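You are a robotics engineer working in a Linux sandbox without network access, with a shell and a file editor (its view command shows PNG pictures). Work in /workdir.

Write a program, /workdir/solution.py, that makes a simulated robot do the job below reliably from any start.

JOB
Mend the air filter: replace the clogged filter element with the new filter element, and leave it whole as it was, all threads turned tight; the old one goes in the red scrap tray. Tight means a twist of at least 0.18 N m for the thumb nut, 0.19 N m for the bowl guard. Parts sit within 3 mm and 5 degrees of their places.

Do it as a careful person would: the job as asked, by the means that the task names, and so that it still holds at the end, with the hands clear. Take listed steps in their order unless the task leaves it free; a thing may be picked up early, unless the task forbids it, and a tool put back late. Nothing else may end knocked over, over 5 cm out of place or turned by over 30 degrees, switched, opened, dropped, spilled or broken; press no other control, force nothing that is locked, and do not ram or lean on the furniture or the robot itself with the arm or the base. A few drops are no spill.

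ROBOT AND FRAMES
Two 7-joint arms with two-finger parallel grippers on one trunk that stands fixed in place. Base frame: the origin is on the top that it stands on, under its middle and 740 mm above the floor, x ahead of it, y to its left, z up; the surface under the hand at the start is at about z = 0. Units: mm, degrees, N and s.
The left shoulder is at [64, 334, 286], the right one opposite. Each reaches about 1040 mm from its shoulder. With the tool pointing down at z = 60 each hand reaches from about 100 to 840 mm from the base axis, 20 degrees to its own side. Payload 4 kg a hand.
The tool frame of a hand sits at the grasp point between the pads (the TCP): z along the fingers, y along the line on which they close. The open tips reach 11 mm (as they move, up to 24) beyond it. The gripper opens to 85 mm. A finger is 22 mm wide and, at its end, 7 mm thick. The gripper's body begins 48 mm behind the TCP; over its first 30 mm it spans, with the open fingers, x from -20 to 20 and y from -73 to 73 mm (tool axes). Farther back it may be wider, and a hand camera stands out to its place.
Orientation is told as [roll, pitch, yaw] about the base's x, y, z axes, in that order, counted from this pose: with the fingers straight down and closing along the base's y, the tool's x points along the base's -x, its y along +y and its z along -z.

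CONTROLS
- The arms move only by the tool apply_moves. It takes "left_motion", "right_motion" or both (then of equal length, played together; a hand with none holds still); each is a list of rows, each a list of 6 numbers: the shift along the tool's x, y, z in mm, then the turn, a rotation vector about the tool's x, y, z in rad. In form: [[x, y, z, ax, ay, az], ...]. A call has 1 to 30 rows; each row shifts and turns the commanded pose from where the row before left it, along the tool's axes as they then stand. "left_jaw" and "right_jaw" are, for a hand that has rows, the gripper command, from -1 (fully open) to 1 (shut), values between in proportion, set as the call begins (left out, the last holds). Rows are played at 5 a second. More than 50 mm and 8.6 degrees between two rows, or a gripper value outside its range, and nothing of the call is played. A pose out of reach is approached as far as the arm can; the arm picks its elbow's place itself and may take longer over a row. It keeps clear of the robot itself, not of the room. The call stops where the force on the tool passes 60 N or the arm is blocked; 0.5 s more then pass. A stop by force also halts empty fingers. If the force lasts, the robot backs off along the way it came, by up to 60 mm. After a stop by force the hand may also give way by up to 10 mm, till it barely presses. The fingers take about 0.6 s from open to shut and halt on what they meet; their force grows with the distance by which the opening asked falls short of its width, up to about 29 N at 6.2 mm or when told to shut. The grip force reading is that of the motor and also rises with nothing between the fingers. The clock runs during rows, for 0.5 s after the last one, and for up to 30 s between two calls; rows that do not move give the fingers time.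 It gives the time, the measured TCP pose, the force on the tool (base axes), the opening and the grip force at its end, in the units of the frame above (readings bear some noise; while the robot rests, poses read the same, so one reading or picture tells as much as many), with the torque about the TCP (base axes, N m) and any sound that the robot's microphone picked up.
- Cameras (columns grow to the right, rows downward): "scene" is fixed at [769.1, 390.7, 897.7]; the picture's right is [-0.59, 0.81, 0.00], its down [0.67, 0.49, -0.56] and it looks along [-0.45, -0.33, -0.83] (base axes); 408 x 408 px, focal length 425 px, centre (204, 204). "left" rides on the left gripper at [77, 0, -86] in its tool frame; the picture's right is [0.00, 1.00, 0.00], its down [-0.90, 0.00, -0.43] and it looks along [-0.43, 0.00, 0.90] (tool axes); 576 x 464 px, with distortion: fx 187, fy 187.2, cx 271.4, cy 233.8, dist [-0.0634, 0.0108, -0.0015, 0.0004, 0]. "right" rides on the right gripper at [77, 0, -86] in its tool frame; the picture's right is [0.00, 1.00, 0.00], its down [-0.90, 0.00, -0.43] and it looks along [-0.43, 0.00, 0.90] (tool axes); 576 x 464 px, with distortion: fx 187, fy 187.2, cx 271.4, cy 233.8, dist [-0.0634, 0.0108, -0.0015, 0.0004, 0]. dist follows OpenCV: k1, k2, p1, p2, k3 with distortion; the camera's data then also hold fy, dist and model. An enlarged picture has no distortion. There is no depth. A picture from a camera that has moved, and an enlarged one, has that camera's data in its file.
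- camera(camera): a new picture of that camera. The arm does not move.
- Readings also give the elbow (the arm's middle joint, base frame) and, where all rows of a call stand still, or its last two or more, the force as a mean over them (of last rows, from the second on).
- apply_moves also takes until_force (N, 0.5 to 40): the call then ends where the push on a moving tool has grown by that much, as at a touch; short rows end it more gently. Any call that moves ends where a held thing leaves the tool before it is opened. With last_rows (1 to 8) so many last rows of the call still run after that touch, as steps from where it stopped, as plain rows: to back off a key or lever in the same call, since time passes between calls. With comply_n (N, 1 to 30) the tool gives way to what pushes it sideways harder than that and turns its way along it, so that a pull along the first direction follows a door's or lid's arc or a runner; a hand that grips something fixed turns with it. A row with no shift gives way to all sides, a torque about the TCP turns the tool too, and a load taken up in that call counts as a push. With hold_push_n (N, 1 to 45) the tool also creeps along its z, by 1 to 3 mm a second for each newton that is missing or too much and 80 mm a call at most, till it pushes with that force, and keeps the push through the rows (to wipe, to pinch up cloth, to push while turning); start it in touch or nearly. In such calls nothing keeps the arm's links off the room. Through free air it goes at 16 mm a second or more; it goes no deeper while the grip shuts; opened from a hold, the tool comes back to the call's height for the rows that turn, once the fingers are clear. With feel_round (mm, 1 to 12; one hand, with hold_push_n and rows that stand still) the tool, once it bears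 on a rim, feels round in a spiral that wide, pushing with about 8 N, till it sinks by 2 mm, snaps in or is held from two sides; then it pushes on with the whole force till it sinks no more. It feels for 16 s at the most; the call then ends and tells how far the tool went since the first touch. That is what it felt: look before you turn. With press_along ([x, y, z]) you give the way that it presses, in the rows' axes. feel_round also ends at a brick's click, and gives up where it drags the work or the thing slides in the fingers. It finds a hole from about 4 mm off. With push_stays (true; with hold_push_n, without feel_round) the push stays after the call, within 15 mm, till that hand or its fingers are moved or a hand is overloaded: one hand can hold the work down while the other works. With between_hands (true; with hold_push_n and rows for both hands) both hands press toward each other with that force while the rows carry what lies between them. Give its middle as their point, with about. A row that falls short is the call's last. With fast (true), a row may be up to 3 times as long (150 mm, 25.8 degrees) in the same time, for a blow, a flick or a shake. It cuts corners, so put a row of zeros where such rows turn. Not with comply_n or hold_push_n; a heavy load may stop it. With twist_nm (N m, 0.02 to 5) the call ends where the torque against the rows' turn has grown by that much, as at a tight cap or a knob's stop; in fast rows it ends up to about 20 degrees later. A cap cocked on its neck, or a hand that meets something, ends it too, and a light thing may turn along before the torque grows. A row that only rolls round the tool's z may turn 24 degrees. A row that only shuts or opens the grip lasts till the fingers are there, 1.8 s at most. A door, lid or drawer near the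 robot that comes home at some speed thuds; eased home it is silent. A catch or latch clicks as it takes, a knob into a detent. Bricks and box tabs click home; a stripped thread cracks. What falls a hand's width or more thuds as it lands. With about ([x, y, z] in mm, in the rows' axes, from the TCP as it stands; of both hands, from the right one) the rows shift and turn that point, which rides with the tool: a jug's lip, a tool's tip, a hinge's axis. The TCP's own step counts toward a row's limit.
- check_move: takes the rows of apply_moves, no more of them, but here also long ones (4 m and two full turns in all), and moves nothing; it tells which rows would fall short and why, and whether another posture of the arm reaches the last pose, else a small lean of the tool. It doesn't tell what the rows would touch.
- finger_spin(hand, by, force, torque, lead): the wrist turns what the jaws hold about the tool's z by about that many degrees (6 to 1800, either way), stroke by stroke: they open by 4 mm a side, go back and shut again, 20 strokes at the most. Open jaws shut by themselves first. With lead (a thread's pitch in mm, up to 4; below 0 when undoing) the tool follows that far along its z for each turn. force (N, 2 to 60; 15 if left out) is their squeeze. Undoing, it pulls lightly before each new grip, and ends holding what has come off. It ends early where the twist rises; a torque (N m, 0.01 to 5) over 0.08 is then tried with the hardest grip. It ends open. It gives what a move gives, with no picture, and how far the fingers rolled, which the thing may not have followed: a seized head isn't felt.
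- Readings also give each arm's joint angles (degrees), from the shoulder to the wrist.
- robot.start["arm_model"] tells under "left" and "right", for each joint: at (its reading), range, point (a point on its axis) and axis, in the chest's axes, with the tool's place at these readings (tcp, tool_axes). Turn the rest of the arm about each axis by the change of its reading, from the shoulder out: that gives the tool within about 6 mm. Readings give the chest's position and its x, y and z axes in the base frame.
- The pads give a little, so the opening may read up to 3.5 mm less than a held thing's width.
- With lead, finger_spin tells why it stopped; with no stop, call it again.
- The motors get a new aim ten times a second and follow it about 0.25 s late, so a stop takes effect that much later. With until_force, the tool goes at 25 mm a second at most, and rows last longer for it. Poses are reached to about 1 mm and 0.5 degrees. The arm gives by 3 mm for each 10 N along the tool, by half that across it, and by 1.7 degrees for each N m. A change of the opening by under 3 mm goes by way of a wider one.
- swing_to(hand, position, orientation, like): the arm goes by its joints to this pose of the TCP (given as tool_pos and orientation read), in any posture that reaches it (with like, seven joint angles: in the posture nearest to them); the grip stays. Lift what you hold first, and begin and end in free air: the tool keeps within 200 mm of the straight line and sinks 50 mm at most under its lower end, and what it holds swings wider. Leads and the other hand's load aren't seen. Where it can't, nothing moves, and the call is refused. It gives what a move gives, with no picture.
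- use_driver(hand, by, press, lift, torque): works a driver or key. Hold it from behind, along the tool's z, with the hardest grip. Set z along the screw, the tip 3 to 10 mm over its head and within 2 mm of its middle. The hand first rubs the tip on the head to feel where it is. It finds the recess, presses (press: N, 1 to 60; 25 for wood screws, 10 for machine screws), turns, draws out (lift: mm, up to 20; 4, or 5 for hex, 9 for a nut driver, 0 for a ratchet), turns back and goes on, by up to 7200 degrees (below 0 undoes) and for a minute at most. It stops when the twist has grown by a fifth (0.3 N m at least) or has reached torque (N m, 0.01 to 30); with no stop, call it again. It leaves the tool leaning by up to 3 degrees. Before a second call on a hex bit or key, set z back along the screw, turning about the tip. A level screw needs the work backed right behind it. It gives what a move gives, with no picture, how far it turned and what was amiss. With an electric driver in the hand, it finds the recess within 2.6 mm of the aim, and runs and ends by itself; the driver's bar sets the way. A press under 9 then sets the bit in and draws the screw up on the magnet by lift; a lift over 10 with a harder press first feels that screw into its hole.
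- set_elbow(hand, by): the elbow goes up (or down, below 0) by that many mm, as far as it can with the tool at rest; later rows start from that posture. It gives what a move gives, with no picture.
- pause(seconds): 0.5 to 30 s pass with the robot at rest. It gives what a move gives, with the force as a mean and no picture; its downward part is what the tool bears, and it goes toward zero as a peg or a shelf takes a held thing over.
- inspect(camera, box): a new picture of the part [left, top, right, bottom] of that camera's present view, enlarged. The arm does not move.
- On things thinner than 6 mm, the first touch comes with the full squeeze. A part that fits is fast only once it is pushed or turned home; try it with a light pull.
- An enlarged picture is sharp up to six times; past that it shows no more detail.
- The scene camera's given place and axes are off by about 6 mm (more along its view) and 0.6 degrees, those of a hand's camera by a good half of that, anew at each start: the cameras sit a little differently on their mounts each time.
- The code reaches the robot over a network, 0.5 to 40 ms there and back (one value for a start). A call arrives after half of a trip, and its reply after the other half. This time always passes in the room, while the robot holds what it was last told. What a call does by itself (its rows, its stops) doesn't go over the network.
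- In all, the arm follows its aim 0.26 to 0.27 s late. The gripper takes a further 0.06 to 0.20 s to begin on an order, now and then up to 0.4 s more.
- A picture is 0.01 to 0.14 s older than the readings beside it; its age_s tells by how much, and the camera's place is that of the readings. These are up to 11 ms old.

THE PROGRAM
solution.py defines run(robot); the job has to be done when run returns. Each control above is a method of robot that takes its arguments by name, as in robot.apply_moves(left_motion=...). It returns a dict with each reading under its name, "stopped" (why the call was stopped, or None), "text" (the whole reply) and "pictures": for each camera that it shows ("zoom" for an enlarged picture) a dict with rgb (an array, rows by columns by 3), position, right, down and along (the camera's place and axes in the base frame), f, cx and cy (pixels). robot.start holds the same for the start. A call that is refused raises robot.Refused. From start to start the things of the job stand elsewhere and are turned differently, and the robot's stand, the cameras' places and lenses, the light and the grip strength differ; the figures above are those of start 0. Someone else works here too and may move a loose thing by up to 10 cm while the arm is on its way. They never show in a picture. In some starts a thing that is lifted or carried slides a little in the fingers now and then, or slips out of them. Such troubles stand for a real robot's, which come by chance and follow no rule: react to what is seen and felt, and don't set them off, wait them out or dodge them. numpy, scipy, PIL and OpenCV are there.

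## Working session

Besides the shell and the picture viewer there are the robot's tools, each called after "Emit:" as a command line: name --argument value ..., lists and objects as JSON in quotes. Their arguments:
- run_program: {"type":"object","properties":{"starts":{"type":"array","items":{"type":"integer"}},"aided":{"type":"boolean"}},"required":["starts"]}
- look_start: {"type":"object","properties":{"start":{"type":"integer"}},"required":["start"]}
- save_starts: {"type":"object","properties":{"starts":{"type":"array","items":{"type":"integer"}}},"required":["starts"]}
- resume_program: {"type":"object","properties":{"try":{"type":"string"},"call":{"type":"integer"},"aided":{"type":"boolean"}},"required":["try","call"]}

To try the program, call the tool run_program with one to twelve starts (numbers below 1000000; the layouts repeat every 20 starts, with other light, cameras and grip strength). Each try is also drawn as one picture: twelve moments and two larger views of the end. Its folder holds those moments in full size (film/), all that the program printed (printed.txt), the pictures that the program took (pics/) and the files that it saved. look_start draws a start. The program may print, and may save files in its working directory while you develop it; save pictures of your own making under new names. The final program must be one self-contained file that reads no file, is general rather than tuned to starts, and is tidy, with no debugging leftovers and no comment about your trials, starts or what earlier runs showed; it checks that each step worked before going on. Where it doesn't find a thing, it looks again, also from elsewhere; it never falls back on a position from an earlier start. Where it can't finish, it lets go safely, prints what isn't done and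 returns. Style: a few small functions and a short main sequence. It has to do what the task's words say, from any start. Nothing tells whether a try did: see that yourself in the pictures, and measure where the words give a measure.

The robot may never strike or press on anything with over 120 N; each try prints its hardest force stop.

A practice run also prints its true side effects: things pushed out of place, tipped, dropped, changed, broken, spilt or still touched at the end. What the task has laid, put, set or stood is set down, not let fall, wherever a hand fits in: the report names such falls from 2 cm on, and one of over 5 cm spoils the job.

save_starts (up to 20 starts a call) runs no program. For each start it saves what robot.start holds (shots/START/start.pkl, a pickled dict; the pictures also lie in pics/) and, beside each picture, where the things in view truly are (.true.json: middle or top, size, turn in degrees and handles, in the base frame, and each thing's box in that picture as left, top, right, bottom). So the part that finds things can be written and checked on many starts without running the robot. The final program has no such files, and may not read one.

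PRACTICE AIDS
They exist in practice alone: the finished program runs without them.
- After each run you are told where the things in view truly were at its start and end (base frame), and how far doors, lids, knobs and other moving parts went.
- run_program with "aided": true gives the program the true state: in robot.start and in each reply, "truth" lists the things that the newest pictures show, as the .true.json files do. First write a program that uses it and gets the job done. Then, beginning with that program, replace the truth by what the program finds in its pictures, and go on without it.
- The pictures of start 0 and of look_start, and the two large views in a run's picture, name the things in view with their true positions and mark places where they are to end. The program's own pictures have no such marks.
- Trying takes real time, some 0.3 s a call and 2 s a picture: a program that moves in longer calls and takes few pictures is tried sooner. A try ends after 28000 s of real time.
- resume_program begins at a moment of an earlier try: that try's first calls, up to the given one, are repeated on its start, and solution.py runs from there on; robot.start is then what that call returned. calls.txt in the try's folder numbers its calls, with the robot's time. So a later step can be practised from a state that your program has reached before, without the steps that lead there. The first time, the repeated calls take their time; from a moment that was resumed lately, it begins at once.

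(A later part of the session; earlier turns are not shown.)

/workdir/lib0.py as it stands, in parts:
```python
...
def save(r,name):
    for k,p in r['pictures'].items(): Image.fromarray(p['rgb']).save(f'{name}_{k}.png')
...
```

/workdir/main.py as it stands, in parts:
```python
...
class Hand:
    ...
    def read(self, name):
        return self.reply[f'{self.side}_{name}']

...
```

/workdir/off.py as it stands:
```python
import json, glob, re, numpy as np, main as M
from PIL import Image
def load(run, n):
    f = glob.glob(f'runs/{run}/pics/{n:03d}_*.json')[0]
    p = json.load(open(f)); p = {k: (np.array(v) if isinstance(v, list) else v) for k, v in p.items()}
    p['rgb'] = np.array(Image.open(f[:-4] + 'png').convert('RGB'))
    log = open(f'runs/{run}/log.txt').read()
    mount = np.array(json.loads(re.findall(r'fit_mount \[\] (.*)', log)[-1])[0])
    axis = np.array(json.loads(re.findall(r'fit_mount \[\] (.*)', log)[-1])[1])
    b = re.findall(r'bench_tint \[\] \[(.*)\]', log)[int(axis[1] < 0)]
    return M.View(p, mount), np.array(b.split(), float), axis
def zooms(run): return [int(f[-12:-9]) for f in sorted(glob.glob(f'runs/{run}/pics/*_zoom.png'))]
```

Emit:
run_program --starts '[100,105,107,108,110,113,115,118]' --aided true

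```text
start 100: the program ran to its end; ended at 1285 s after 541 calls; force stops 0; side effects: af guard was dropped, not set down; af bowl was dropped, not set down; af nut was dropped, not set down; picture: runs/042_start100/film.png
truly, at the start (base frame, mm): new filter element middle [592.0, 129.0, 20.0], turned -157.0 degrees; clear filter bowl middle [360.0, 85.0, 112.0], turned 180.0 degrees; bowl guard middle [360.0, 85.0, 103.0], turned 180.0 degrees; clogged filter element middle [360.0, 85.0, 96.0], turned 180.0 degrees; scrap top [125.0, 85.0, 4.0], turned 180.0 degrees; air filter leaflet middle [451.0, -183.0, 133.0], turned 173.0 degrees; red scrap tray middle [125.0, 85.0, 18.0], turned 180.0 degrees
truly, at the end (base frame, mm): swirl ring middle [360.0, 85.0, 71.0], turned 180.0 degrees; new filter element middle [531.0, 84.0, 20.0], turned -158.0 degrees; baffle disc middle [560.0, 324.0, 6.0], turned 157.0 degrees; clear filter bowl middle [559.0, 204.0, 52.0], turned 172.0 degrees; thumb nut middle [449.0, 225.0, 7.0], turned -177.0 degrees; bowl guard middle [341.0, 245.0, 52.0], turned -129.0 degrees; clogged filter element middle [125.0, 86.0, 24.0], turned -140.0 degrees; scrap top [125.0, 85.0, 4.0], turned 180.0 degrees; red scrap tray middle [125.0, 85.0, 18.0], turned 180.0 degrees; air filter leaflet middle [451.0, -183.0, 133.0], turned 173.0 degrees
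DROP thumb nut at [428. 142. 217.] -> ([463, 234, 7], 0)
  OK ([449, 225, 7], 0)
DROP new element at [592. 130. 142.] -> ([593, 129, 20], 0)
  OK ([520, 95, 20], 0)
DROP bowl at [477. 224. 270.] -> ([549, 252, 24], 90)
  OK ([559, 204, 52], 0)
DROP baffle disc at [357. 237. 215.] -> ([464, 273, 6], 180)
Trouble: the baffle disc lay upside down and was turned over.
  OK ([560, 324, 6], 0)
Trouble: the new element is no longer where it was.
DROP new element at [389.  83. 230.] -> ([634, 17, 15], 90)
  OK ([531, 84, 20], 0)
DROP bowl guard at [346. 150. 280.] -> ([345, 214, 28], 90)
  OK ([341, 245, 52], 0)

start 105: the program crashed; ended at 870 s after 363 calls; force stops 0; side effects: af guard on the floor; picture: runs/042_start105/film.png
truly, at the start (base frame, mm): swirl ring middle [390.0, -85.0, 71.0], turned 0.0 degrees; new filter element middle [272.0, -11.0, 20.0], turned -74.0 degrees; clear filter bowl middle [390.0, -85.0, 112.0], turned 0.0 degrees; bowl guard middle [390.0, -85.0, 103.0], turned 0.0 degrees; clogged filter element middle [390.0, -85.0, 96.0], turned 0.0 degrees; scrap top [625.0, -85.0, 4.0], turned 0.0 degrees; air filter leaflet middle [506.0, 203.0, 133.0], turned 10.0 degrees; red scrap tray middle [625.0, -85.0, 18.0], turned 0.0 degrees
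truly, at the end (base frame, mm): swirl ring middle [390.0, -85.0, 71.0], turned 0.0 degrees; new filter element middle [101.0, 3.0, 15.0], turned 117.0 degrees; baffle disc middle [390.0, -295.0, 6.0], turned 87.0 degrees; clear filter bowl middle [230.0, -95.0, 52.0], turned 61.0 degrees; thumb nut middle [320.0, -214.0, 7.0], turned -139.0 degrees; bowl guard middle [458.0, -856.0, -712.0], turned -180.0 degrees; clogged filter element middle [626.0, -84.0, 24.0], turned 40.0 degrees; scrap top [625.0, -85.0, 4.0], turned 0.0 degrees; air filter leaflet middle [498.0, 223.0, 133.0], turned 5.0 degrees
DROP baffle disc at [ 374. -240.  216.] -> ([374, -241, 6], 0)
  OK ([390, -295, 6], 0)
DROP new element at [273. -12. 212.] -> ([101, 3, 15], 90)
Trouble: something is in the way.
Trouble: something is in the way.
Trouble: something is in the way.
  LOST something is in the way ([101, 3, 15], 90)
DROP thumb nut at [ 319. -214.  156.] -> ([319, -215, 7], 0)
  OK ([320, -214, 7], 0)
DROP bowl at [ 231. -105.  162.] -> ([231, -105, 52], 0)
  OK ([230, -95, 52], 0)
DROP bowl guard at [ 455. -168.  281.] -> ([458, -856, -712], 90)
Trouble: it found no way there; nothing moved.
Trouble: it found no way there; nothing moved.
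Trouble: it found no way there; nothing moved.
  LOST it found no way there; nothing moved ([458, -856, -712], 90)
Traceback (most recent call last):
  File "solution.py", line 944, in run
    def run(robot): _run(_Proxy(robot))
                    ~~~~^^^^^^^^^^^^^^^
  File "solution.py", line 905, in run
    job.insist(drop, job, part, rng, tries=2)
    ~~~~~~~~~~^^^^^^^^^^^^^^^^^^^^^^^^^^^^^^^
  File "solution.py", line 846, in insist
    return step(*arguments)
  File "solution.py", line 879, in drop
    job.take(part)
    ~~~~~~~~^^^^^^
  File "solution.py", line 803, in take
    self.pick_up(part)
    ~~~~~~~~~~~~^^^^^^
  File "solution.py", line 623, in pick_up
    hand, room = self.hand, self.make_ready(part)
                            ~~~~~~~~~~~~~~~^^^^^^
  File "solution.py", line 601, in make_ready
    and not self.on_filter(tall) and distance(self.places[tall], spot) < 100]
            ~~~~~~~~~~~~~~^^^^^^
  File "solution.py", line 798, in on_filter
    return distance(self.places[part], self.axis) < 25
                    ~~~~~~~~~~~^^^^^^
KeyError: Part(name='bowl guard', rim=(28, 104.5), core=(8, 105), seat=50.5, grip=91, colour=((-0.9, -0.2), (-0.2, 0.1), (-1.3, 0.5)), pitch=2)

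start 107: the program ran to its end; ended at 940 s after 414 calls; force stops 0; side effects: af guard was dropped, not set down; af bowl was dropped, not set down; af nut was dropped, not set down; picture: runs/042_start107/film.png
truly, at the start (base frame, mm): swirl ring middle [410.0, 85.0, 71.0], turned 180.0 degrees; new filter element middle [502.0, -1.0, 20.0], turned -58.0 degrees; clear filter bowl middle [410.0, 85.0, 112.0], turned 180.0 degrees; bowl guard middle [410.0, 85.0, 103.0], turned 180.0 degrees; clogged filter element middle [410.0, 85.0, 96.0], turned 180.0 degrees; scrap top [175.0, 85.0, 4.0], turned 180.0 degrees; air filter leaflet middle [427.0, -215.0, 133.0], turned 171.0 degrees
truly, at the end (base frame, mm): 
DROP bowl at [571. 144. 262.] -> ([570, 144, 52], 0)
  OK ([571, 135, 52], 0)
DROP bowl guard at [451. 235. 256.] -> ([519, 283, 28], 90)
  OK ([470, 224, 52], 0)
DROP new element at [433. 139. 230.] -> ([434, 139, 30], 0)
Trouble: the way to the new element is barred.
Trouble: the way to the new element is barred.
Trouble: the way to the new element is barred.
  LOST the way to the new element is barred ([434, 139, 30], 0)
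DROP baffle disc at [559. 233. 216.] -> ([497, 327, 6], 0)
  OK ([600, 265, 6], 0)
DROP thumb nut at [386. 126. 217.] -> ([369, 248, 7], 180)
  OK None

start 108: the program ran to its end; ended at 1300 s after 545 calls; force stops 0; side effects: af nut on the floor; af nut was dropped, not set down; af guard was dropped, not set down; af bowl was dropped, not set down; picture: runs/042_start108/film.png
truly, at the start (base frame, mm): swirl ring middle [390.0, -85.0, 71.0], turned 0.0 degrees; new filter element middle [127.0, 41.0, 20.0], turned -35.0 degrees; clear filter bowl middle [390.0, -85.0, 112.0], turned 0.0 degrees; bowl guard middle [390.0, -85.0, 103.0], turned 0.0 degrees; clogged filter element middle [390.0, -85.0, 96.0], turned 0.0 degrees; scrap top [625.0, -85.0, 4.0], turned 0.0 degrees; air filter leaflet middle [485.0, 156.0, 133.0], turned 10.0 degrees
truly, at the end (base frame, mm): swirl ring middle [391.0, -85.0, 71.0], turned 1.0 degrees; new filter element middle [440.0, -224.0, 20.0], turned 37.0 degrees; baffle disc middle [610.0, -235.0, 6.0], turned -165.0 degrees; clear filter bowl middle [230.0, -85.0, 52.0], turned 158.0 degrees; bowl guard middle [319.0, -214.0, 52.0], turned -69.0 degrees; clogged filter element middle [625.0, -83.0, 24.0], turned 97.0 degrees; scrap top [625.0, -85.0, 4.0], turned 0.0 degrees; red scrap tray middle [625.0, -85.0, 18.0], turned 0.0 degrees; air filter leaflet middle [485.0, 156.0, 133.0], turned 10.0 degrees
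Trouble: the thumb nut is no longer where it was.
DROP thumb nut at [ 412. -263.  154.] -> ([406, -262, 7], 0)
  OK ([371, -225, 7], 0)
DROP bowl at [ 363. -169.  270.] -> ([363, -169, 52], 0)
  OK ([230, -85, 52], 0)
DROP bowl guard at [ 462. -198.  281.] -> ([461, -199, 52], 0)
  OK ([490, -215, 52], 0)
DROP baffle disc at [ 545. -190.  216.] -> ([544, -189, 6], 0)
  OK ([610, -235, 6], 0)
DROP thumb nut at [ 384. -131.  217.] -> ([-185, -497, -726], 90)
Trouble: the thumb nut is not to be seen.
Trouble: the thumb nut is not to be seen.
Trouble: the thumb nut is not to be seen.
  LOST the thumb nut is not to be seen None
DROP new element at [ 339. -140.  230.] -> ([422, -242, 20], 180)
Trouble: the new element lay upside down and was turned over.
  OK ([440, -224, 20], 0)

start 110: the program crashed; ended at 592 s after 239 calls; force stops 0; side effects: none; picture: runs/042_start110/film.png
truly, at the start (base frame, mm): new filter element middle [247.0, -148.0, 20.0], turned -114.0 degrees; clear filter bowl middle [390.0, -85.0, 112.0], turned 0.0 degrees; bowl guard middle [390.0, -85.0, 103.0], turned 0.0 degrees; clogged filter element middle [390.0, -85.0, 96.0], turned 0.0 degrees; scrap top [625.0, -85.0, 4.0], turned 0.0 degrees; air filter leaflet middle [473.0, 140.0, 133.0], turned 8.0 degrees
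truly, at the end (base frame, mm): swirl ring middle [390.0, -85.0, 71.0], turned 0.0 degrees; new filter element middle [206.0, -87.0, 20.0], turned 117.0 degrees; baffle disc middle [629.0, -225.0, 6.0], turned -41.0 degrees; clear filter bowl middle [461.0, -225.0, 52.0], turned 29.0 degrees; thumb nut middle [400.0, -324.0, 7.0], turned -3.0 degrees; bowl guard middle [269.0, -358.0, 28.0], turned -92.0 degrees; clogged filter element middle [625.0, -84.0, 24.0], turned 60.0 degrees; scrap top [625.0, -85.0, 4.0], turned 0.0 degrees; air filter leaflet middle [473.0, 140.0, 133.0], turned 8.0 degrees
DROP thumb nut at [ 398. -324.  165.] -> ([383, -319, 7], 0)
  OK ([400, -324, 7], 0)
DROP bowl guard at [ 370. -198.  281.] -> ([269, -358, 28], 90)
Trouble: a pose is out of reach.
Trouble: a pose is out of reach.
Trouble: a pose is out of reach.
  LOST a pose is out of reach ([269, -358, 28], 90)
Traceback (most recent call last):
  File "solution.py", line 944, in run
    def run(robot): _run(_Proxy(robot))
                    ~~~~^^^^^^^^^^^^^^^
  File "solution.py", line 905, in run
    job.insist(drop, job, part, rng, tries=2)
    ~~~~~~~~~~^^^^^^^^^^^^^^^^^^^^^^^^^^^^^^^
  File "solution.py", line 846, in insist
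    return step(*arguments)
  File "solution.py", line 879, in drop
    job.take(part)
    ~~~~~~~~^^^^^^
  File "solution.py", line 803, in take
    self.pick_up(part)
    ~~~~~~~~~~~~^^^^^^
  File "solution.py", line 623, in pick_up
    hand, room = self.hand, self.make_ready(part)
                            ~~~~~~~~~~~~~~~^^^^^^
  File "solution.py", line 601, in make_ready
    and not self.on_filter(tall) and distance(self.places[tall], spot) < 100]
            ~~~~~~~~~~~~~~^^^^^^
  File "solution.py", line 798, in on_filter
    return distance(self.places[part], self.axis) < 25
                    ~~~~~~~~~~~^^^^^^
KeyError: Part(name='bowl guard', rim=(28, 104.5), core=(8, 105), seat=50.5, grip=91, colour=((-0.9, -0.2), (-0.2, 0.1), (-1.3, 0.5)), pitch=2)

start 113: the program ran to its end; ended at 1463 s after 582 calls; force stops 0; side effects: none; picture: runs/042_start113/film.png
truly, at the start (base frame, mm): new filter element middle [742.0, 31.0, 20.0], turned -35.0 degrees; clear filter bowl middle [460.0, 85.0, 112.0], turned 180.0 degrees; bowl guard middle [460.0, 85.0, 103.0], turned 180.0 degrees; scrap top [225.0, 85.0, 4.0], turned 180.0 degrees; air filter leaflet middle [383.0, -103.0, 133.0], turned 178.0 degrees; red scrap tray middle [225.0, 85.0, 18.0], turned 180.0 degrees
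truly, at the end (base frame, mm): swirl ring middle [460.0, 85.0, 71.0], turned -180.0 degrees; new filter element middle [360.0, 214.0, 20.0], turned -123.0 degrees; baffle disc middle [680.0, 264.0, 6.0], turned -53.0 degrees; clear filter bowl middle [436.0, 306.0, 52.0], turned 126.0 degrees; thumb nut middle [621.0, 84.0, 7.0], turned -92.0 degrees; bowl guard middle [530.0, 225.0, 52.0], turned 161.0 degrees; clogged filter element middle [227.0, 84.0, 24.0], turned 46.0 degrees; scrap top [225.0, 85.0, 4.0], turned 180.0 degrees; air filter leaflet middle [383.0, -103.0, 133.0], turned 178.0 degrees; red scrap tray middle [225.0, 85.0, 18.0], turned 180.0 degrees
DROP thumb nut at [531.  84. 217.] -> ([683, 71, 7], 0)
  OK ([620, 85, 7], 0)
DROP new element at [620. 331. 211.] -> ([595, 335, 15], 90)
  OK ([350, 325, 20], 0)
DROP thumb nut at [483.  84. 217.] -> ([560, 98, 7], 0)
  OK ([621, 84, 7], 0)
DROP baffle disc at [681. 265. 145.] -> ([681, 265, 6], 0)
  OK ([680, 264, 6], 0)
DROP new element at [395. 230. 230.] -> ([328, 275, 15], 90)
Trouble: the new element lay upside down and was turned over.
  OK ([360, 214, 20], 0)
DROP bowl guard at [529. 226. 201.] -> ([436, 250, 27], 90)
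  OK ([530, 225, 52], 0)

start 115: the program crashed; ended at 1349 s after 598 calls; force stops 0; side effects: af baffle on the floor; picture: runs/042_start115/film.png
truly, at the start (base frame, mm): swirl ring middle [410.0, 85.0, 71.0], turned -180.0 degrees; new filter element middle [367.0, 230.0, 20.0], turned 77.0 degrees; clear filter bowl middle [410.0, 85.0, 112.0], turned 180.0 degrees; bowl guard middle [410.0, 85.0, 103.0], turned 180.0 degrees; clogged filter element middle [410.0, 85.0, 96.0], turned -180.0 degrees; scrap top [175.0, 85.0, 4.0], turned -180.0 degrees; air filter leaflet middle [339.0, -220.0, 133.0], turned 178.0 degrees; red scrap tray middle [175.0, 85.0, 18.0], turned -180.0 degrees
truly, at the end (base frame, mm): swirl ring middle [410.0, 85.0, 71.0], turned -180.0 degrees; new filter element middle [400.0, 225.0, 20.0], turned 9.0 degrees; clear filter bowl middle [582.0, 80.0, 52.0], turned -176.0 degrees; thumb nut middle [600.0, 305.0, 7.0], turned 61.0 degrees; bowl guard middle [990.0, 279.0, 28.0], turned -177.0 degrees; clogged filter element middle [175.0, 84.0, 24.0], turned 70.0 degrees; scrap top [175.0, 85.0, 4.0], turned 180.0 degrees; air filter leaflet middle [339.0, -220.0, 133.0], turned 178.0 degrees
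Trouble: the thumb nut slipped out of the fingers.
Trouble: the thumb nut slipped out of the fingers.
DROP baffle disc at [455. 133. 216.] -> ([423, 167, 20], 90)
Trouble: the baffle disc lay upside down and was turned over.
  OK ([601, 305, 6], 0)
DROP baffle disc at [413.  88. 216.] -> ([923, 3128, -720], 90)
Trouble: the baffle disc is not to be seen.
Trouble: the baffle disc is not to be seen.
Trouble: the baffle disc is not to be seen.
  LOST the baffle disc is not to be seen None
DROP thumb nut at [650. 185. 141.] -> ([649, 183, 7], 0)
  OK ([600, 305, 7], 0)
DROP new element at [391. 204. 230.] -> ([377, 221, 15], 90)
  OK ([400, 225, 20], 0)
DROP bowl guard at [450. 191. 281.] -> ([990, 279, 28], 90)
Trouble: the top of the fallen bowl guard is not to be made out.
Trouble: the top of the fallen bowl guard is not to be made out.
Trouble: the top of the fallen bowl guard is not to be made out.
  LOST the top of the fallen bowl guard is not to be made out ([990, 279, 28], 90)
Traceback (most recent call last):
  File "solution.py", line 944, in run
    def run(robot): _run(_Proxy(robot))
                    ~~~~^^^^^^^^^^^^^^^
  File "solution.py", line 905, in run
    job.insist(drop, job, part, rng, tries=2)
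    ~~~~~~~~~~^^^^^^^^^^^^^^^^^^^^^^^^^^^^^^^
  File "solution.py", line 846, in insist
    return step(*arguments)
  File "solution.py", line 879, in drop
    job.take(part)
    ~~~~~~~~^^^^^^
  File "solution.py", line 803, in take
    self.pick_up(part)
    ~~~~~~~~~~~~^^^^^^
  File "solution.py", line 623, in pick_up
    hand, room = self.hand, self.make_ready(part)
                            ~~~~~~~~~~~~~~~^^^^^^
  File "solution.py", line 601, in make_ready
    and not self.on_filter(tall) and distance(self.places[tall], spot) < 100]
            ~~~~~~~~~~~~~~^^^^^^
  File "solution.py", line 798, in on_filter
    return distance(self.places[part], self.axis) < 25
                    ~~~~~~~~~~~^^^^^^
KeyError: Part(name='bowl guard', rim=(28, 104.5), core=(8, 105), seat=50.5, grip=91, colour=((-0.9, -0.2), (-0.2, 0.1), (-1.3, 0.5)), pitch=2)

start 118: the program crashed; ended at 1005 s after 402 calls; force stops 0; side effects: none; picture: runs/042_start118/film.png
truly, at the start (base frame, mm): swirl ring middle [390.0, -85.0, 71.0], turned 0.0 degrees; new filter element middle [173.0, -121.0, 20.0], turned 160.0 degrees; clear filter bowl middle [390.0, -85.0, 112.0], turned 0.0 degrees; bowl guard middle [390.0, -85.0, 103.0], turned 0.0 degrees; clogged filter element middle [390.0, -85.0, 96.0], turned 0.0 degrees; scrap top [625.0, -85.0, 4.0], turned 0.0 degrees; air filter leaflet middle [444.0, 156.0, 133.0], turned -8.0 degrees; red scrap tray middle [625.0, -85.0, 18.0], turned 0.0 degrees
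truly, at the end (base frame, mm): swirl ring middle [390.0, -85.0, 71.0], turned -1.0 degrees; new filter element middle [481.0, -398.0, 20.0], turned -41.0 degrees; baffle disc middle [529.0, -325.0, 6.0], turned -16.0 degrees; clear filter bowl middle [230.0, -94.0, 52.0], turned -177.0 degrees; thumb nut middle [610.0, -235.0, 7.0], turned -117.0 degrees; bowl guard middle [434.0, -355.0, 28.0], turned 94.0 degrees; clogged filter element middle [625.0, -84.0, 24.0], turned 40.0 degrees; scrap top [625.0, -85.0, 4.0], turned 0.0 degrees; air filter leaflet middle [444.0, 156.0, 133.0], turned -8.0 degrees
Trouble: the thumb nut is no longer where it was.
DROP thumb nut at [ 571. -175.  217.] -> ([569, -183, 7], 0)
  OK ([610, -235, 7], 0)
DROP baffle disc at [ 530. -324.  182.] -> ([518, -328, 6], 0)
  OK ([529, -325, 6], 0)
DROP new element at [ 548. -220.  230.] -> ([545, -219, 20], 0)
  OK ([460, -225, 20], 0)
DROP bowl at [230. -84. 150.] -> ([231, -84, 52], 0)
  OK ([230, -94, 52], 0)
DROP bowl guard at [ 352. -191.  281.] -> ([434, -359, 28], 90)
Trouble: something is in the way.
Trouble: something is in the way.
Trouble: something is in the way.
  LOST something is in the way ([434, -355, 28], 90)
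Traceback (most recent call last):
  File "solution.py", line 944, in run
    def run(robot): _run(_Proxy(robot))
                    ~~~~^^^^^^^^^^^^^^^
  File "solution.py", line 905, in run
    job.insist(drop, job, part, rng, tries=2)
    ~~~~~~~~~~^^^^^^^^^^^^^^^^^^^^^^^^^^^^^^^
  File "solution.py", line 846, in insist
    return step(*arguments)
  File "solution.py", line 879, in drop
    job.take(part)
    ~~~~~~~~^^^^^^
  File "solution.py", line 803, in take
    self.pick_up(part)
    ~~~~~~~~~~~~^^^^^^
  File "solution.py", line 623, in pick_up
    hand, room = self.hand, self.make_ready(part)
                            ~~~~~~~~~~~~~~~^^^^^^
  File "solution.py", line 601, in make_ready
    and not self.on_filter(tall) and distance(self.places[tall], spot) < 100]
            ~~~~~~~~~~~~~~^^^^^^
  File "solution.py", line 798, in on_filter
    return distance(self.places[part], self.axis) < 25
                    ~~~~~~~~~~~^^^^^^
KeyError: Part(name='bowl guard', rim=(28, 104.5), core=(8, 105), seat=50.5, grip=91, colour=((-0.9, -0.2), (-0.2, 0.1), (-1.3, 0.5)), pitch=2)
```

```bash
cd /workdir; for s in 107 105 118 110; do echo == $s; grep -m1 -B7 "Trouble: \(the way\|something\|a pose\)" runs/042_start$s/log.txt | cut -c1-200 | sed 's/ e \[[^]]*\]//'; done
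python - <<'E'
import sys; sys.path.insert(0,'/workdir')
from off import *
W=Image.new('RGB',(4*400,330))
for j,s in enumerate((107,105,118,110)):
    run=f'042_start{s}'; L=open(f'runs/{run}/log.txt').read().split('\n'); zs=zooms(run); k=-1; last=None
    for l in L:
        if ' inspect ' in l:
            k+=1
            if 'find' in l: last=zs[k]
        if l.startswith(('Trouble: the way','Trouble: something','Trouble: a pose')): break
    im=Image.open(f'runs/{run}/pics/{last:03d}_zoom.png').convert('RGB'); im.thumbnail((400,330)); W.paste(im,(j*400,0))
W.save('v/lost.png')
E
```

```text
== 107
283 inspect take/pick_up/make_ready/find/zoom real 1076
   > pick_out ['new element'] [0.95, [434.31, 139.43]]
284 659.2 swing_to take_off/take/pick_up/travel/swing [433.9, 138.9, 214.6] [-0.2, -0.2, -154.1] [30.1, 20.5, 4.4, 99.2, -1.8, 60.7, -51.0] op 79.9 
285 665.5 take/pick_up/travel/feel_to 29 [434.5, 139.4, 84.1] [-0.2, -0.2, -154.1] j7 -49.7 F [0.7, 0.1, -0.6] M 0.01 el 640.2 gf 0.1 op 56.1  
286 inspect take_off/take/pick_up/zoom real 1085
   > sight ['new element'] [0.51, [428.14, 135.94]]
287 667.4 take/pick_up/close_on/feel_to 10 [432.6, 138.1, 69.7] [0.2, -0.1, -154.1] j7 -49.5 F [-0.6, 0.2, -0.1] M 0.02 el 637.1 gf 0.1 op 56.1 the force on the tool changed by as m
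Trouble: the way to the new element is barred.
== 105
219 522.3 swing_to pick_up/make_ready/stand_up/travel/swing [332.7, 76.0, 215.1] [0.1, 0.1, 105.2] [61.6, 28.9, 8.8, 85.7, -4.6, 65.9, -126.8] op 35.5 
220 529.1 make_ready/stand_up/travel/feel_to 30 [332.6, 75.7, 58.8] [0.1, 0.1, 105.2] j7 -125.5 F [0.5, -0.1, 0.1] M 0.02 el 599.1 gf 0.0 op 49.7  
221 inspect take/pick_up/make_ready/stand_up/zoom real 810
   > sight_end ['new element'] 0.3059549326650838
222 531.0 make_ready/stand_up/travel/rise_to 6 [332.2, 75.2, 213.8] [0.0, 0.1, 105.2] j7 -126.9 F [-0.6, 0.5, 0.2] M 0.0 el 650.4 gf 0.1 op 49.7  
223 540.5 swing_to pick_up/make_ready/stand_up/travel/swing [322.4, 114.9, 214.6] [0.2, -0.1, -75.1] [62.4, 32.2, 4.9, 79.8, -2.6, 68.1, 47.6] op 49.7 
224 545.6 make_ready/stand_up/travel/feel_to 30 [322.2, 114.5, 112.9] [0.0, 0.3, -75.0] j7 48.8 F [0.4, 0.7, 0.6] M 0.01 el 608.9 gf 0.0 op 49.7 the force on the tool changed by as
Trouble: something is in the way.
== 118
363 881.9 swing_to pick_up/make_ready/stand_up/travel/swing [486.8, -354.0, 215.1] [0.1, -0.1, -175.1] [-0.4, 21.3, 4.0, 97.9, -1.5, 61.0, 9.7] op 76.3 
364 888.4 make_ready/stand_up/travel/feel_to 30 [487.2, -354.5, 74.2] [0.1, -0.1, -175.2] j7 11.9 F [0.6, -0.2, 0.5] M -0.01 el 635.2 gf 0.1 op 76.3  
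365 inspect take/pick_up/make_ready/stand_up/zoom real 1410
   > sight_end ['bowl guard'] 0.48865923140281975
366 890.0 make_ready/stand_up/travel/rise_to 5 [487.3, -354.3, 214.5] [0.1, 0.0, -175.1] j7 10.3 F [-0.8, 0.2, 1.5] M 0.0 el 681.4 gf 0.1 op 76.3  
367 891.4 swing_to pick_up/make_ready/stand_up/travel/swing [465.9, -356.2, 215.1] [0.1, 0.0, -175.2] [-11.1, 19.3, -9.7, 101.4, 3.8, 59.6, 4.8] op 76.3 
368 898.9 make_ready/stand_up/travel/feel_to 30 [466.7, -356.0, 54.2] [0.3, 0.0, -175.2] j7 1.5 F [-0.7, -0.9, 1.3] M -0.01 el 627.6 gf 0.7 op 76.3 the force on the tool changed by
Trouble: something is in the way.
== 110
207 488.3 swing_to pick_up/make_ready/stand_up/travel/swing [319.0, -357.5, 214.7] [-0.1, 0.0, -180.0] [-25.3, 1.2, -19.0, 124.3, 0.4, 54.6, 6.1] op 61.5 
208 494.9 make_ready/stand_up/travel/feel_to 30 [319.0, -357.8, 73.3] [-0.2, 0.0, -180.0] j7 -10.6 F [-0.5, 0.2, 0.2] M -0.02 el 674.8 gf 0.1 op 76.7  
209 inspect take/pick_up/make_ready/stand_up/zoom real 764
   > sight_end ['bowl guard'] 0.1491647808987283
210 496.5 make_ready/stand_up/travel/rise_to 5 [319.2, -359.3, 216.5] [-0.1, 0.1, 179.9] j7 6.4 F [1.0, 0.4, 0.1] M -0.01 el 705.5 gf 0.0 op 76.7  
211 504.8 swing_to pick_up/make_ready/stand_up/travel/swing [213.8, -357.8, 215.1] [-0.1, 0.0, 11.4] [-43.5, -16.4, -23.4, 136.7, -7.5, 58.7, -143.8] op 76.7 
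212 508.8 make_ready/stand_up/travel/feel_to 30 [216.1, -357.9, 150.5] [0.1, 0.2, 11.4] j7 -119.2 F [0.0, 0.5, -0.2] M 0.0 el 685.3 gf 0.0 op 76.7  
Trouble: a pose is out of reach.
```

View /workdir/v/lost.png

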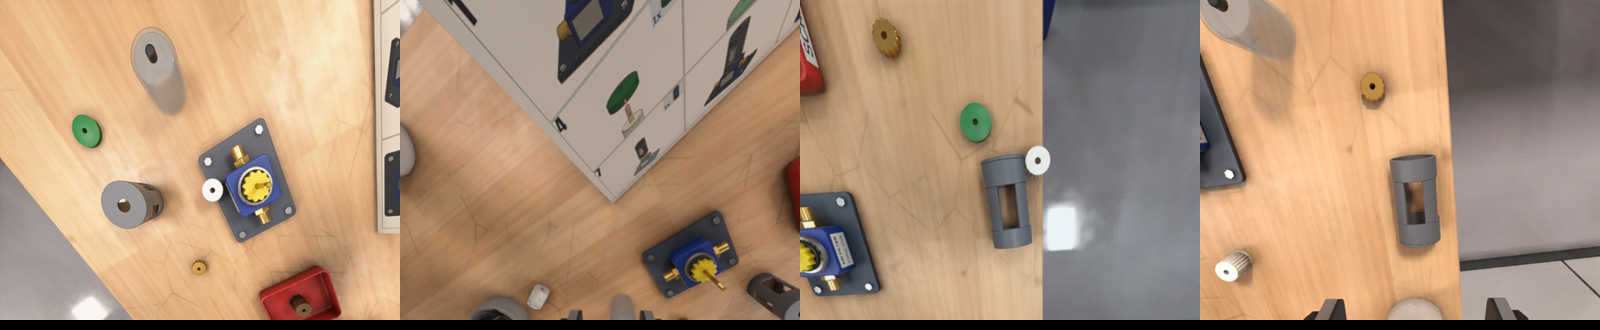

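```bash
cd /workdir && wc -l main.py && sed -n 1,330p main.py
```

```text
868 main.py
"""Replace the element of an air filter.

One hand takes the stack apart, parks the parts on the bench, lays the clogged element in the
scrap tray and builds the stack up again. Every part is round and is found by matching circles.
Lengths are in mm and angles in degrees.
"""
from collections import Counter, namedtuple
from contextlib import suppress
from functools import partial
from itertools import product

import cv2
import numpy as np
from scipy import ndimage
from scipy.optimize import least_squares
from scipy.signal import fftconvolve
from scipy.spatial.transform import Rotation

# rim, core: (radius, height above the foot) of the outer edge and of the hole or nub on top.
# seat: height of the foot on the filter. grip: height of the TCP above the foot.
# colour: ranges of warmth, greenness and lightness, counted from those of the bench.
Part = namedtuple('Part', 'name rim core seat grip colour pitch', defaults=[0])
GUARD = Part('bowl guard', (28, 104.5), (8, 105), 50.5, 91, ((-.9, -.2), (-.2, .1), (-1.3, .5)), 2)
BOWL = Part('bowl', (24, 91), (4.75, 103), 60, 80, ((-.7, -.1), (-.2, .1), (-.6, .6)))
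NUT = Part('thumb nut', (13, 14), (3.4, 14), 128, 27, ((-.3, 1.2), (.06, .45), (-1.3, .8)), 1)
BAFFLE = Part('baffle disc', (19.3, 9), (3.55, 12), 116, 26, ((-1.3, -.1), (.25, 1.3), (-1.3, .5)))
OLD = Part('clogged element', (15, 39.5), (3.75, 40), 76, 40, ((-.15, .6), (-.2, .07), (-1.8, -.2)))
NEW = Part('new element', (15, 39.5), (3.75, 40), 76, 40, ((-.8, -.12), (-.2, .1), (-.3, 1)))
COVERS = (GUARD, BOWL, NUT, BAFFLE)  # what sits over the element, outermost first

THREAD_LENGTH, CHAMFER_RADIUS = 6, 4.4
TIGHT = 0.26                # N m, a good margin over what the job asks
STUD_TOP, BOWL_TOP, TRAY_FLOOR = 140, 163, 4
CARRY_Z, LOOK_Z = 190, 300  # heights of a carried part's foot and of the TCP while searching
SHOULDER, HAND_LENGTH = (64, 334), 310
YAW_RANGE, WRIST_LIMIT = 125, 162
DOWN = np.diag([-1.0, 1.0, -1.0])
HAND_OUTLINE = np.array([(0, 40), (0, -40), (0, 70), (0, -70), (-40, 0),
                         (65, 25), (65, -25), (100, 20), (100, -20)])


class Trouble(Exception):
    """A step did not go as it should."""


def require(condition, complaint):
    if not condition:
        raise Trouble(complaint)


def best(findings):
    """The finding with the highest score, which comes first in each."""
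    return max(findings, key=lambda finding: finding[0])


def distance(a, b):
    """Distance in plan."""
    return np.linalg.norm(np.asarray(a)[..., :2] - np.asarray(b)[..., :2], axis=-1)


def tool_axes(yaw, lean=0):
    return Rotation.from_euler('ZY', [yaw, lean], degrees=True).as_matrix() @ DOWN


# ---------------------------------------------------------------- seeing

class View:
    """A picture that maps points of the room to colours; mount corrects the camera's seat."""

    def __init__(self, picture, mount=np.zeros(6)):
        self.picture = picture
        axes = np.column_stack([picture['right'], picture['down'], picture['along']])
        self.place = picture['position'] + axes @ mount[:3]
        self.axes = axes @ Rotation.from_rotvec(mount[3:], degrees=True).as_matrix()

    def pixels(self, points):
        lens = self.picture
        ray = (points - self.place) @ self.axes
        x, y = (np.clip(ray[..., i] / np.maximum(ray[..., 2], 1), -3, 3) for i in (0, 1))
        k1, k2, p1, p2, k3 = lens.get('dist', np.zeros(5))
        r2 = x * x + y * y
        gain = 1 + r2 * (k1 + r2 * (k2 + r2 * k3))
        u = x * gain + 2 * p1 * x * y + p2 * (r2 + 2 * x * x)
        v = y * gain + 2 * p2 * x * y + p1 * (r2 + 2 * y * y)
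        return (np.float32(lens['cx'] + lens['f'] * u),
                np.float32(lens['cy'] + lens.get('fy', lens['f']) * v))

    def colours(self, points):
        """Black where a point lies outside the picture."""
        return cv2.remap(np.float32(self.picture['rgb']), *self.pixels(points), cv2.INTER_LINEAR)

    def tints(self, points):
        """Warmth, greenness and lightness on a log scale, so that the light only shifts them."""
        r, g, b = np.moveaxis(np.log(cv2.blur(self.colours(points), (3, 3)) + 12), -1, 0)
        return np.dstack([r - b, g - (r + b) / 2, g])


def grid(centre, half, z, step):
    """A level square of points."""
    ticks = np.arange(-half, half + step / 2, step)
    x, y = np.meshgrid(centre[0] + ticks, centre[1] + ticks)
    return np.dstack([x, y, np.full_like(x, z)]).astype(float)


def bench_tint(view):
    tints = view.tints(grid((400, 0), 330, 0, 4)).reshape(-1, 3)
    warm = tints[(tints[:, 0] > 0.1) & (abs(tints[:, 1]) < 0.2)]
    return np.median(warm[warm[:, 0] > 0.6 * np.percentile(warm[:, 0], 85)], axis=0)


def is_bench(tints):
    warmth, green, light = np.moveaxis(tints, -1, 0)
    return (warmth > -0.23) & (warmth < 0.45) & (abs(green) < 0.14) & (light > -0.8)


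def is_red(tints):
    return (tints[..., 0] > 0.2) & (tints[..., 1] < -0.25)


def has_colour(tints, part):
    low, high = np.transpose(part.colour)
    return ((tints > low) & (tints < high)).all(axis=2)


def offsets(radius, step):
    """The offsets within a square kernel, as complex numbers."""
    ticks = np.arange(-int(radius / step), int(radius / step) + 1) * step
    return np.add.outer(1j * ticks, ticks)


def close_gaps(mask, radius, step):
    return ndimage.binary_closing(mask, abs(offsets(radius, step)) <= radius)


def ring_share(mask, inner, outer, step):
    """For each point, the share of a ring round it that the mask covers."""
    reach = abs(offsets(outer, step))
    ring = (reach >= inner) & (reach <= outer)
    return fftconvolve(mask.astype(float), ring / ring.sum(), 'same')


def circle_match(view, points, radius, step, far_side=False):
    """For each point, how well the edges follow a circle round it, from -1 to 1."""
    plan = cv2.GaussianBlur(view.colours(points), (0, 0), 1)
    edges = ((cv2.Sobel(plan, -1, 1, 0) + 1j * cv2.Sobel(plan, -1, 0, 1)) ** 2).sum(axis=2)
    edges /= abs(edges) + (0.25 * (plan.mean(axis=2) + 40)) ** 2
    offset = offsets(radius + 3 * step, step)
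    ring = np.exp(-0.5 * ((abs(offset) - radius) / step) ** 2)
    away = complex(*(points.mean(axis=(0, 1)) - view.place)[:2])
    if far_side and abs(away) > 25:
        ring *= (offset / away).real <= 0  # the kernel is mirrored by the convolution
    return fftconvolve(edges, ring / ring.sum() * np.exp(-2j * np.angle(offset)), 'same').real


def best_point(score, points):
    """The highest score and where it lies, between the grid's points."""
    i, j = np.unravel_index(score.argmax(), score.shape)
    near = np.s_[max(i - 1, 0):i + 2, max(j - 1, 0):j + 2]
    weights = score[near] - score[near].min() + 1e-9
    return score[i, j], np.average(points[near][..., :2].reshape(-1, 2), 0, weights.ravel())


def sight(view, part, around, foot, within, step=0.15, scale=1):
    """Score and place of a part's top in a close picture, which shows it at the given scale."""
    rim, core = (grid(around, within + part.rim[0] + 2, foot + z, step)
                 for _, z in (part.rim, part.core))
    score = (circle_match(view, rim, scale * part.rim[0], step)
             + 2 * circle_match(view, core, scale * part.core[0], step, far_side=part is BOWL)) / 3
    return best_point(score * (distance(core, around) < within), core)


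def is_upturned(view, part, spot, step=0.15):
    """Whether an underside shows: the baffle's is flat, the element's has a chamfered hole."""
    if part is BAFFLE:
        flat = part._replace(rim=(part.rim[0], part.core[1]))
        return sight(view, flat, spot, 0, 3)[0] > sight(view, part, spot, 0, 3)[0]
    face = grid(spot, 9, part.core[1], step)
    chamfer = circle_match(view, face, CHAMFER_RADIUS, step) * (distance(face, spot) < 1)
    return part is NEW and chamfer.max() > 0.55


def sight_end(view, part, end, along, step=0.2):
    """How well the end of a lying part, which faces along, looks like its top."""
    upright = np.array([[-along[1], along[0], 0], [0, 0, 1], [0, 0, 0]])
    face = grid((0, 0), part.core[0] + 10, 0, step)
    score = circle_match(view, face @ upright + [*end, part.rim[0]], part.core[0], step)
    return (score * (distance(face, (0, 0)) < 9)).max()


def pick_out(view, bench, part, around, foot, within, step):
    """Score and place of a part among other things: by shape, colour and the bench round it."""
    radius = part.rim[0]
    rim, core = (grid(around, within + radius + 50, foot + z, step)
                 for _, z in (part.rim, part.core))
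    shape = (circle_match(view, rim, radius, step)
             + circle_match(view, core, part.core[0], step, far_side=part is BOWL)) / 2
    tints = view.tints(rim) - bench
    face = ring_share(has_colour(tints, part), part.core[0] + 2, radius - 2, step)
    ground = ring_share(is_bench(tints), radius + 10, radius + 50, step)
    inside = abs(rim[..., :2] - around[:2]).max(axis=2) < within
    return best_point(shape * np.minimum(face / 0.6, 1) * np.minimum(ground / 0.2, 1) * inside, rim)


def pick_out_fallen(view, bench, part, around, within, others):
    """Score, middle and heading of a part that lies on its side, away from the other things."""
    radius, length = part.rim
    step = radius / 15
    points = grid(around, within + length, radius, step)
    tints = view.tints(points) - bench
    stands_out = (abs(tints) > (0.23, 0.08, 0.45)).any(axis=2)
    coloured = close_gaps(has_colour(tints, part) & stands_out, radius / 4, step)
    covered = coloured | ~is_bench(tints)
    allowed = abs(points[..., :2] - around).max(axis=2) < within
    for other in others:
        allowed &= distance(points, other) > radius + 20

    def match(heading):
        offset = offsets(length + radius, step) / np.exp(1j * np.radians(heading))
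        beyond = np.maximum(abs(offset.real) - length / 2, abs(offset.imag) - radius)
        body, border = beyond < 0, (beyond > 0) & (beyond < radius / 2)
        score = (fftconvolve(coloured, body / body.sum(), 'same')
                 - fftconvolve(covered, border / border.sum(), 'same') / 2)
        return *best_point(score * allowed, points), heading
    return best(map(match, range(0, 180, 5)))


def pick_out_tray(view, bench):
    """The middle of what shows of the red tray, or None."""
    points = grid((400, 0), 450, 25, 2)
    blobs, count = ndimage.label(ndimage.binary_opening(is_red(view.tints(points) - bench)))
    if not count:
        return None
    largest = blobs == np.bincount(blobs[blobs > 0]).argmax()
    middle, sides, _ = cv2.minAreaRect(np.float32(points[largest][:, :2]))
    return np.array(middle) if 50 < min(sides) and max(sides) < 190 else None


def shows_in_tray(view, bench, part, middle, step=2):
    """The largest share of a patch within the tray that has the part's colour."""
    tints = view.tints(grid(middle, 130, 25, step)) - bench
    inside = close_gaps(is_red(tints), 30, step)
    return ring_share(inside & has_colour(tints, part), 0, part.rim[0], step).max()


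def fit_mount(sightings, z):
    """The camera's true seat and the place of a point at height z, seen from several sides."""
    def misfits(guess):
        for view, point in sightings:
            true = View(view.picture, guess[:6])
            ray = true.axes @ view.axes.T @ ([*point, z] - view.place)
            yield from (true.place + ray * (z - true.place[2]) / ray[2])[:2] - guess[6:]

    fit = least_squares(lambda guess: [*misfits(guess), *guess[:3] / 12, *guess[3:6] / 1.4],
                        [*np.zeros(6), *sightings[0][1]])
    return fit.x[:6], fit.x[6:], abs(fit.fun[:-6]).max()


# ---------------------------------------------------------------- moving

class Hand:
    """One arm and its camera. A pose is [x, y, z, yaw, lean]; lean tips the fingers towards
    the camera's side. The rows are steps from the commanded pose, so that pose is kept as aim.
    The load stands upright at standing_lean; places tells where parts were last held or seen."""

    def __init__(self, robot, side):
        self.robot, self.side, self.reply = robot, side, robot.start
        self.sign = 1 if side == 'left' else -1
        self.shoulder = np.multiply(SHOULDER, (1, self.sign))
        self.aim = self.pose_near(self.outward_yaw(self.place) - self.sign * self.wrist)
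        self.aim_axes = self.axes
        self.load, self.standing_lean, self.places = None, 0, {}
        self.mount = np.zeros(6)
        picture = robot.start['pictures'][side]
        level = DOWN @ self.axes.T
        self.camera_seat = {key: level @ picture[key] for key in ('right', 'down', 'along')}
        self.camera_seat['position'] = level @ (picture['position'] - self.place)
        self.finder = View({**picture, **self.camera_seat})

    def read(self, name):
        return self.reply[f'{self.side}_{name}']

    @property
    def place(self):
        return np.array(self.read('tool_pos'))

    @property
    def axes(self):
        return Rotation.from_euler('xyz', self.read('orientation'), degrees=True).as_matrix() @ DOWN

    @property
    def wrist(self):
        return self.read('joint angles')[6]

    def pose_near(self, yaw):
        """The measured pose, its yaw counted in the same turn as the given one."""
        axes = self.axes
        measured, lean = np.degrees([np.arctan2(-axes[0, 1], axes[1, 1]), np.arcsin(axes[2, 0])])
        return np.array([*self.place, yaw + (measured - yaw + 180) % 360 - 180, lean])

    def outward_yaw(self, spot):
        """The yaw that puts the camera on the side away from the shoulder."""
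        x, y = spot[:2] - self.shoulder
        return np.degrees(np.arctan2(y, x)) + self.sign * 180

    def yaw_range(self, spot, roll=YAW_RANGE):
        """The lowest and highest yaw that the wrist allows over a spot."""
        return self.outward_yaw(spot) + np.array([-roll, roll])

    def spare_roll(self, way):
        """How far the yaw may still rise (way 1) or fall (way -1)."""
        in_range = YAW_RANGE + way * (self.outward_yaw(self.aim) - self.aim[3])
        return max(min(in_range, WRIST_LIMIT + way * self.sign * self.wrist), 0)

    def lean_for(self, spot):
        """The lean along the outward yaw that keeps the wrist within the arm's reach."""
        reach = distance(spot, self.shoulder)
        beyond = 0 if 255 < reach < 640 else reach - np.clip(reach, 270, 620)
        return np.degrees(np.arcsin(np.clip(beyond / HAND_LENGTH, -0.5, 0.7)))

    def play(self, path, jaw=None, rest=0, **options):
        """Go through the poses in one call; tell whether it ended at a touch or a twist."""
        aim, axes, rows = self.aim, self.aim_axes, []
        for pose in path:
            turn = Rotation.from_matrix(axes.T @ tool_axes(*pose[3:])).as_rotvec()
            if abs(turn[2]) > np.radians(8.2):
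                turn[:2] = 0
            rows.append([*map(float, axes.T @ (pose - aim)[:3]), *map(float, turn)])
            aim, axes = np.array(pose), axes @ Rotation.from_rotvec(turn).as_matrix()
        arguments = {f'{self.side}_motion': rows + [[0.0] * 6] * rest}
        if jaw is not None:
```

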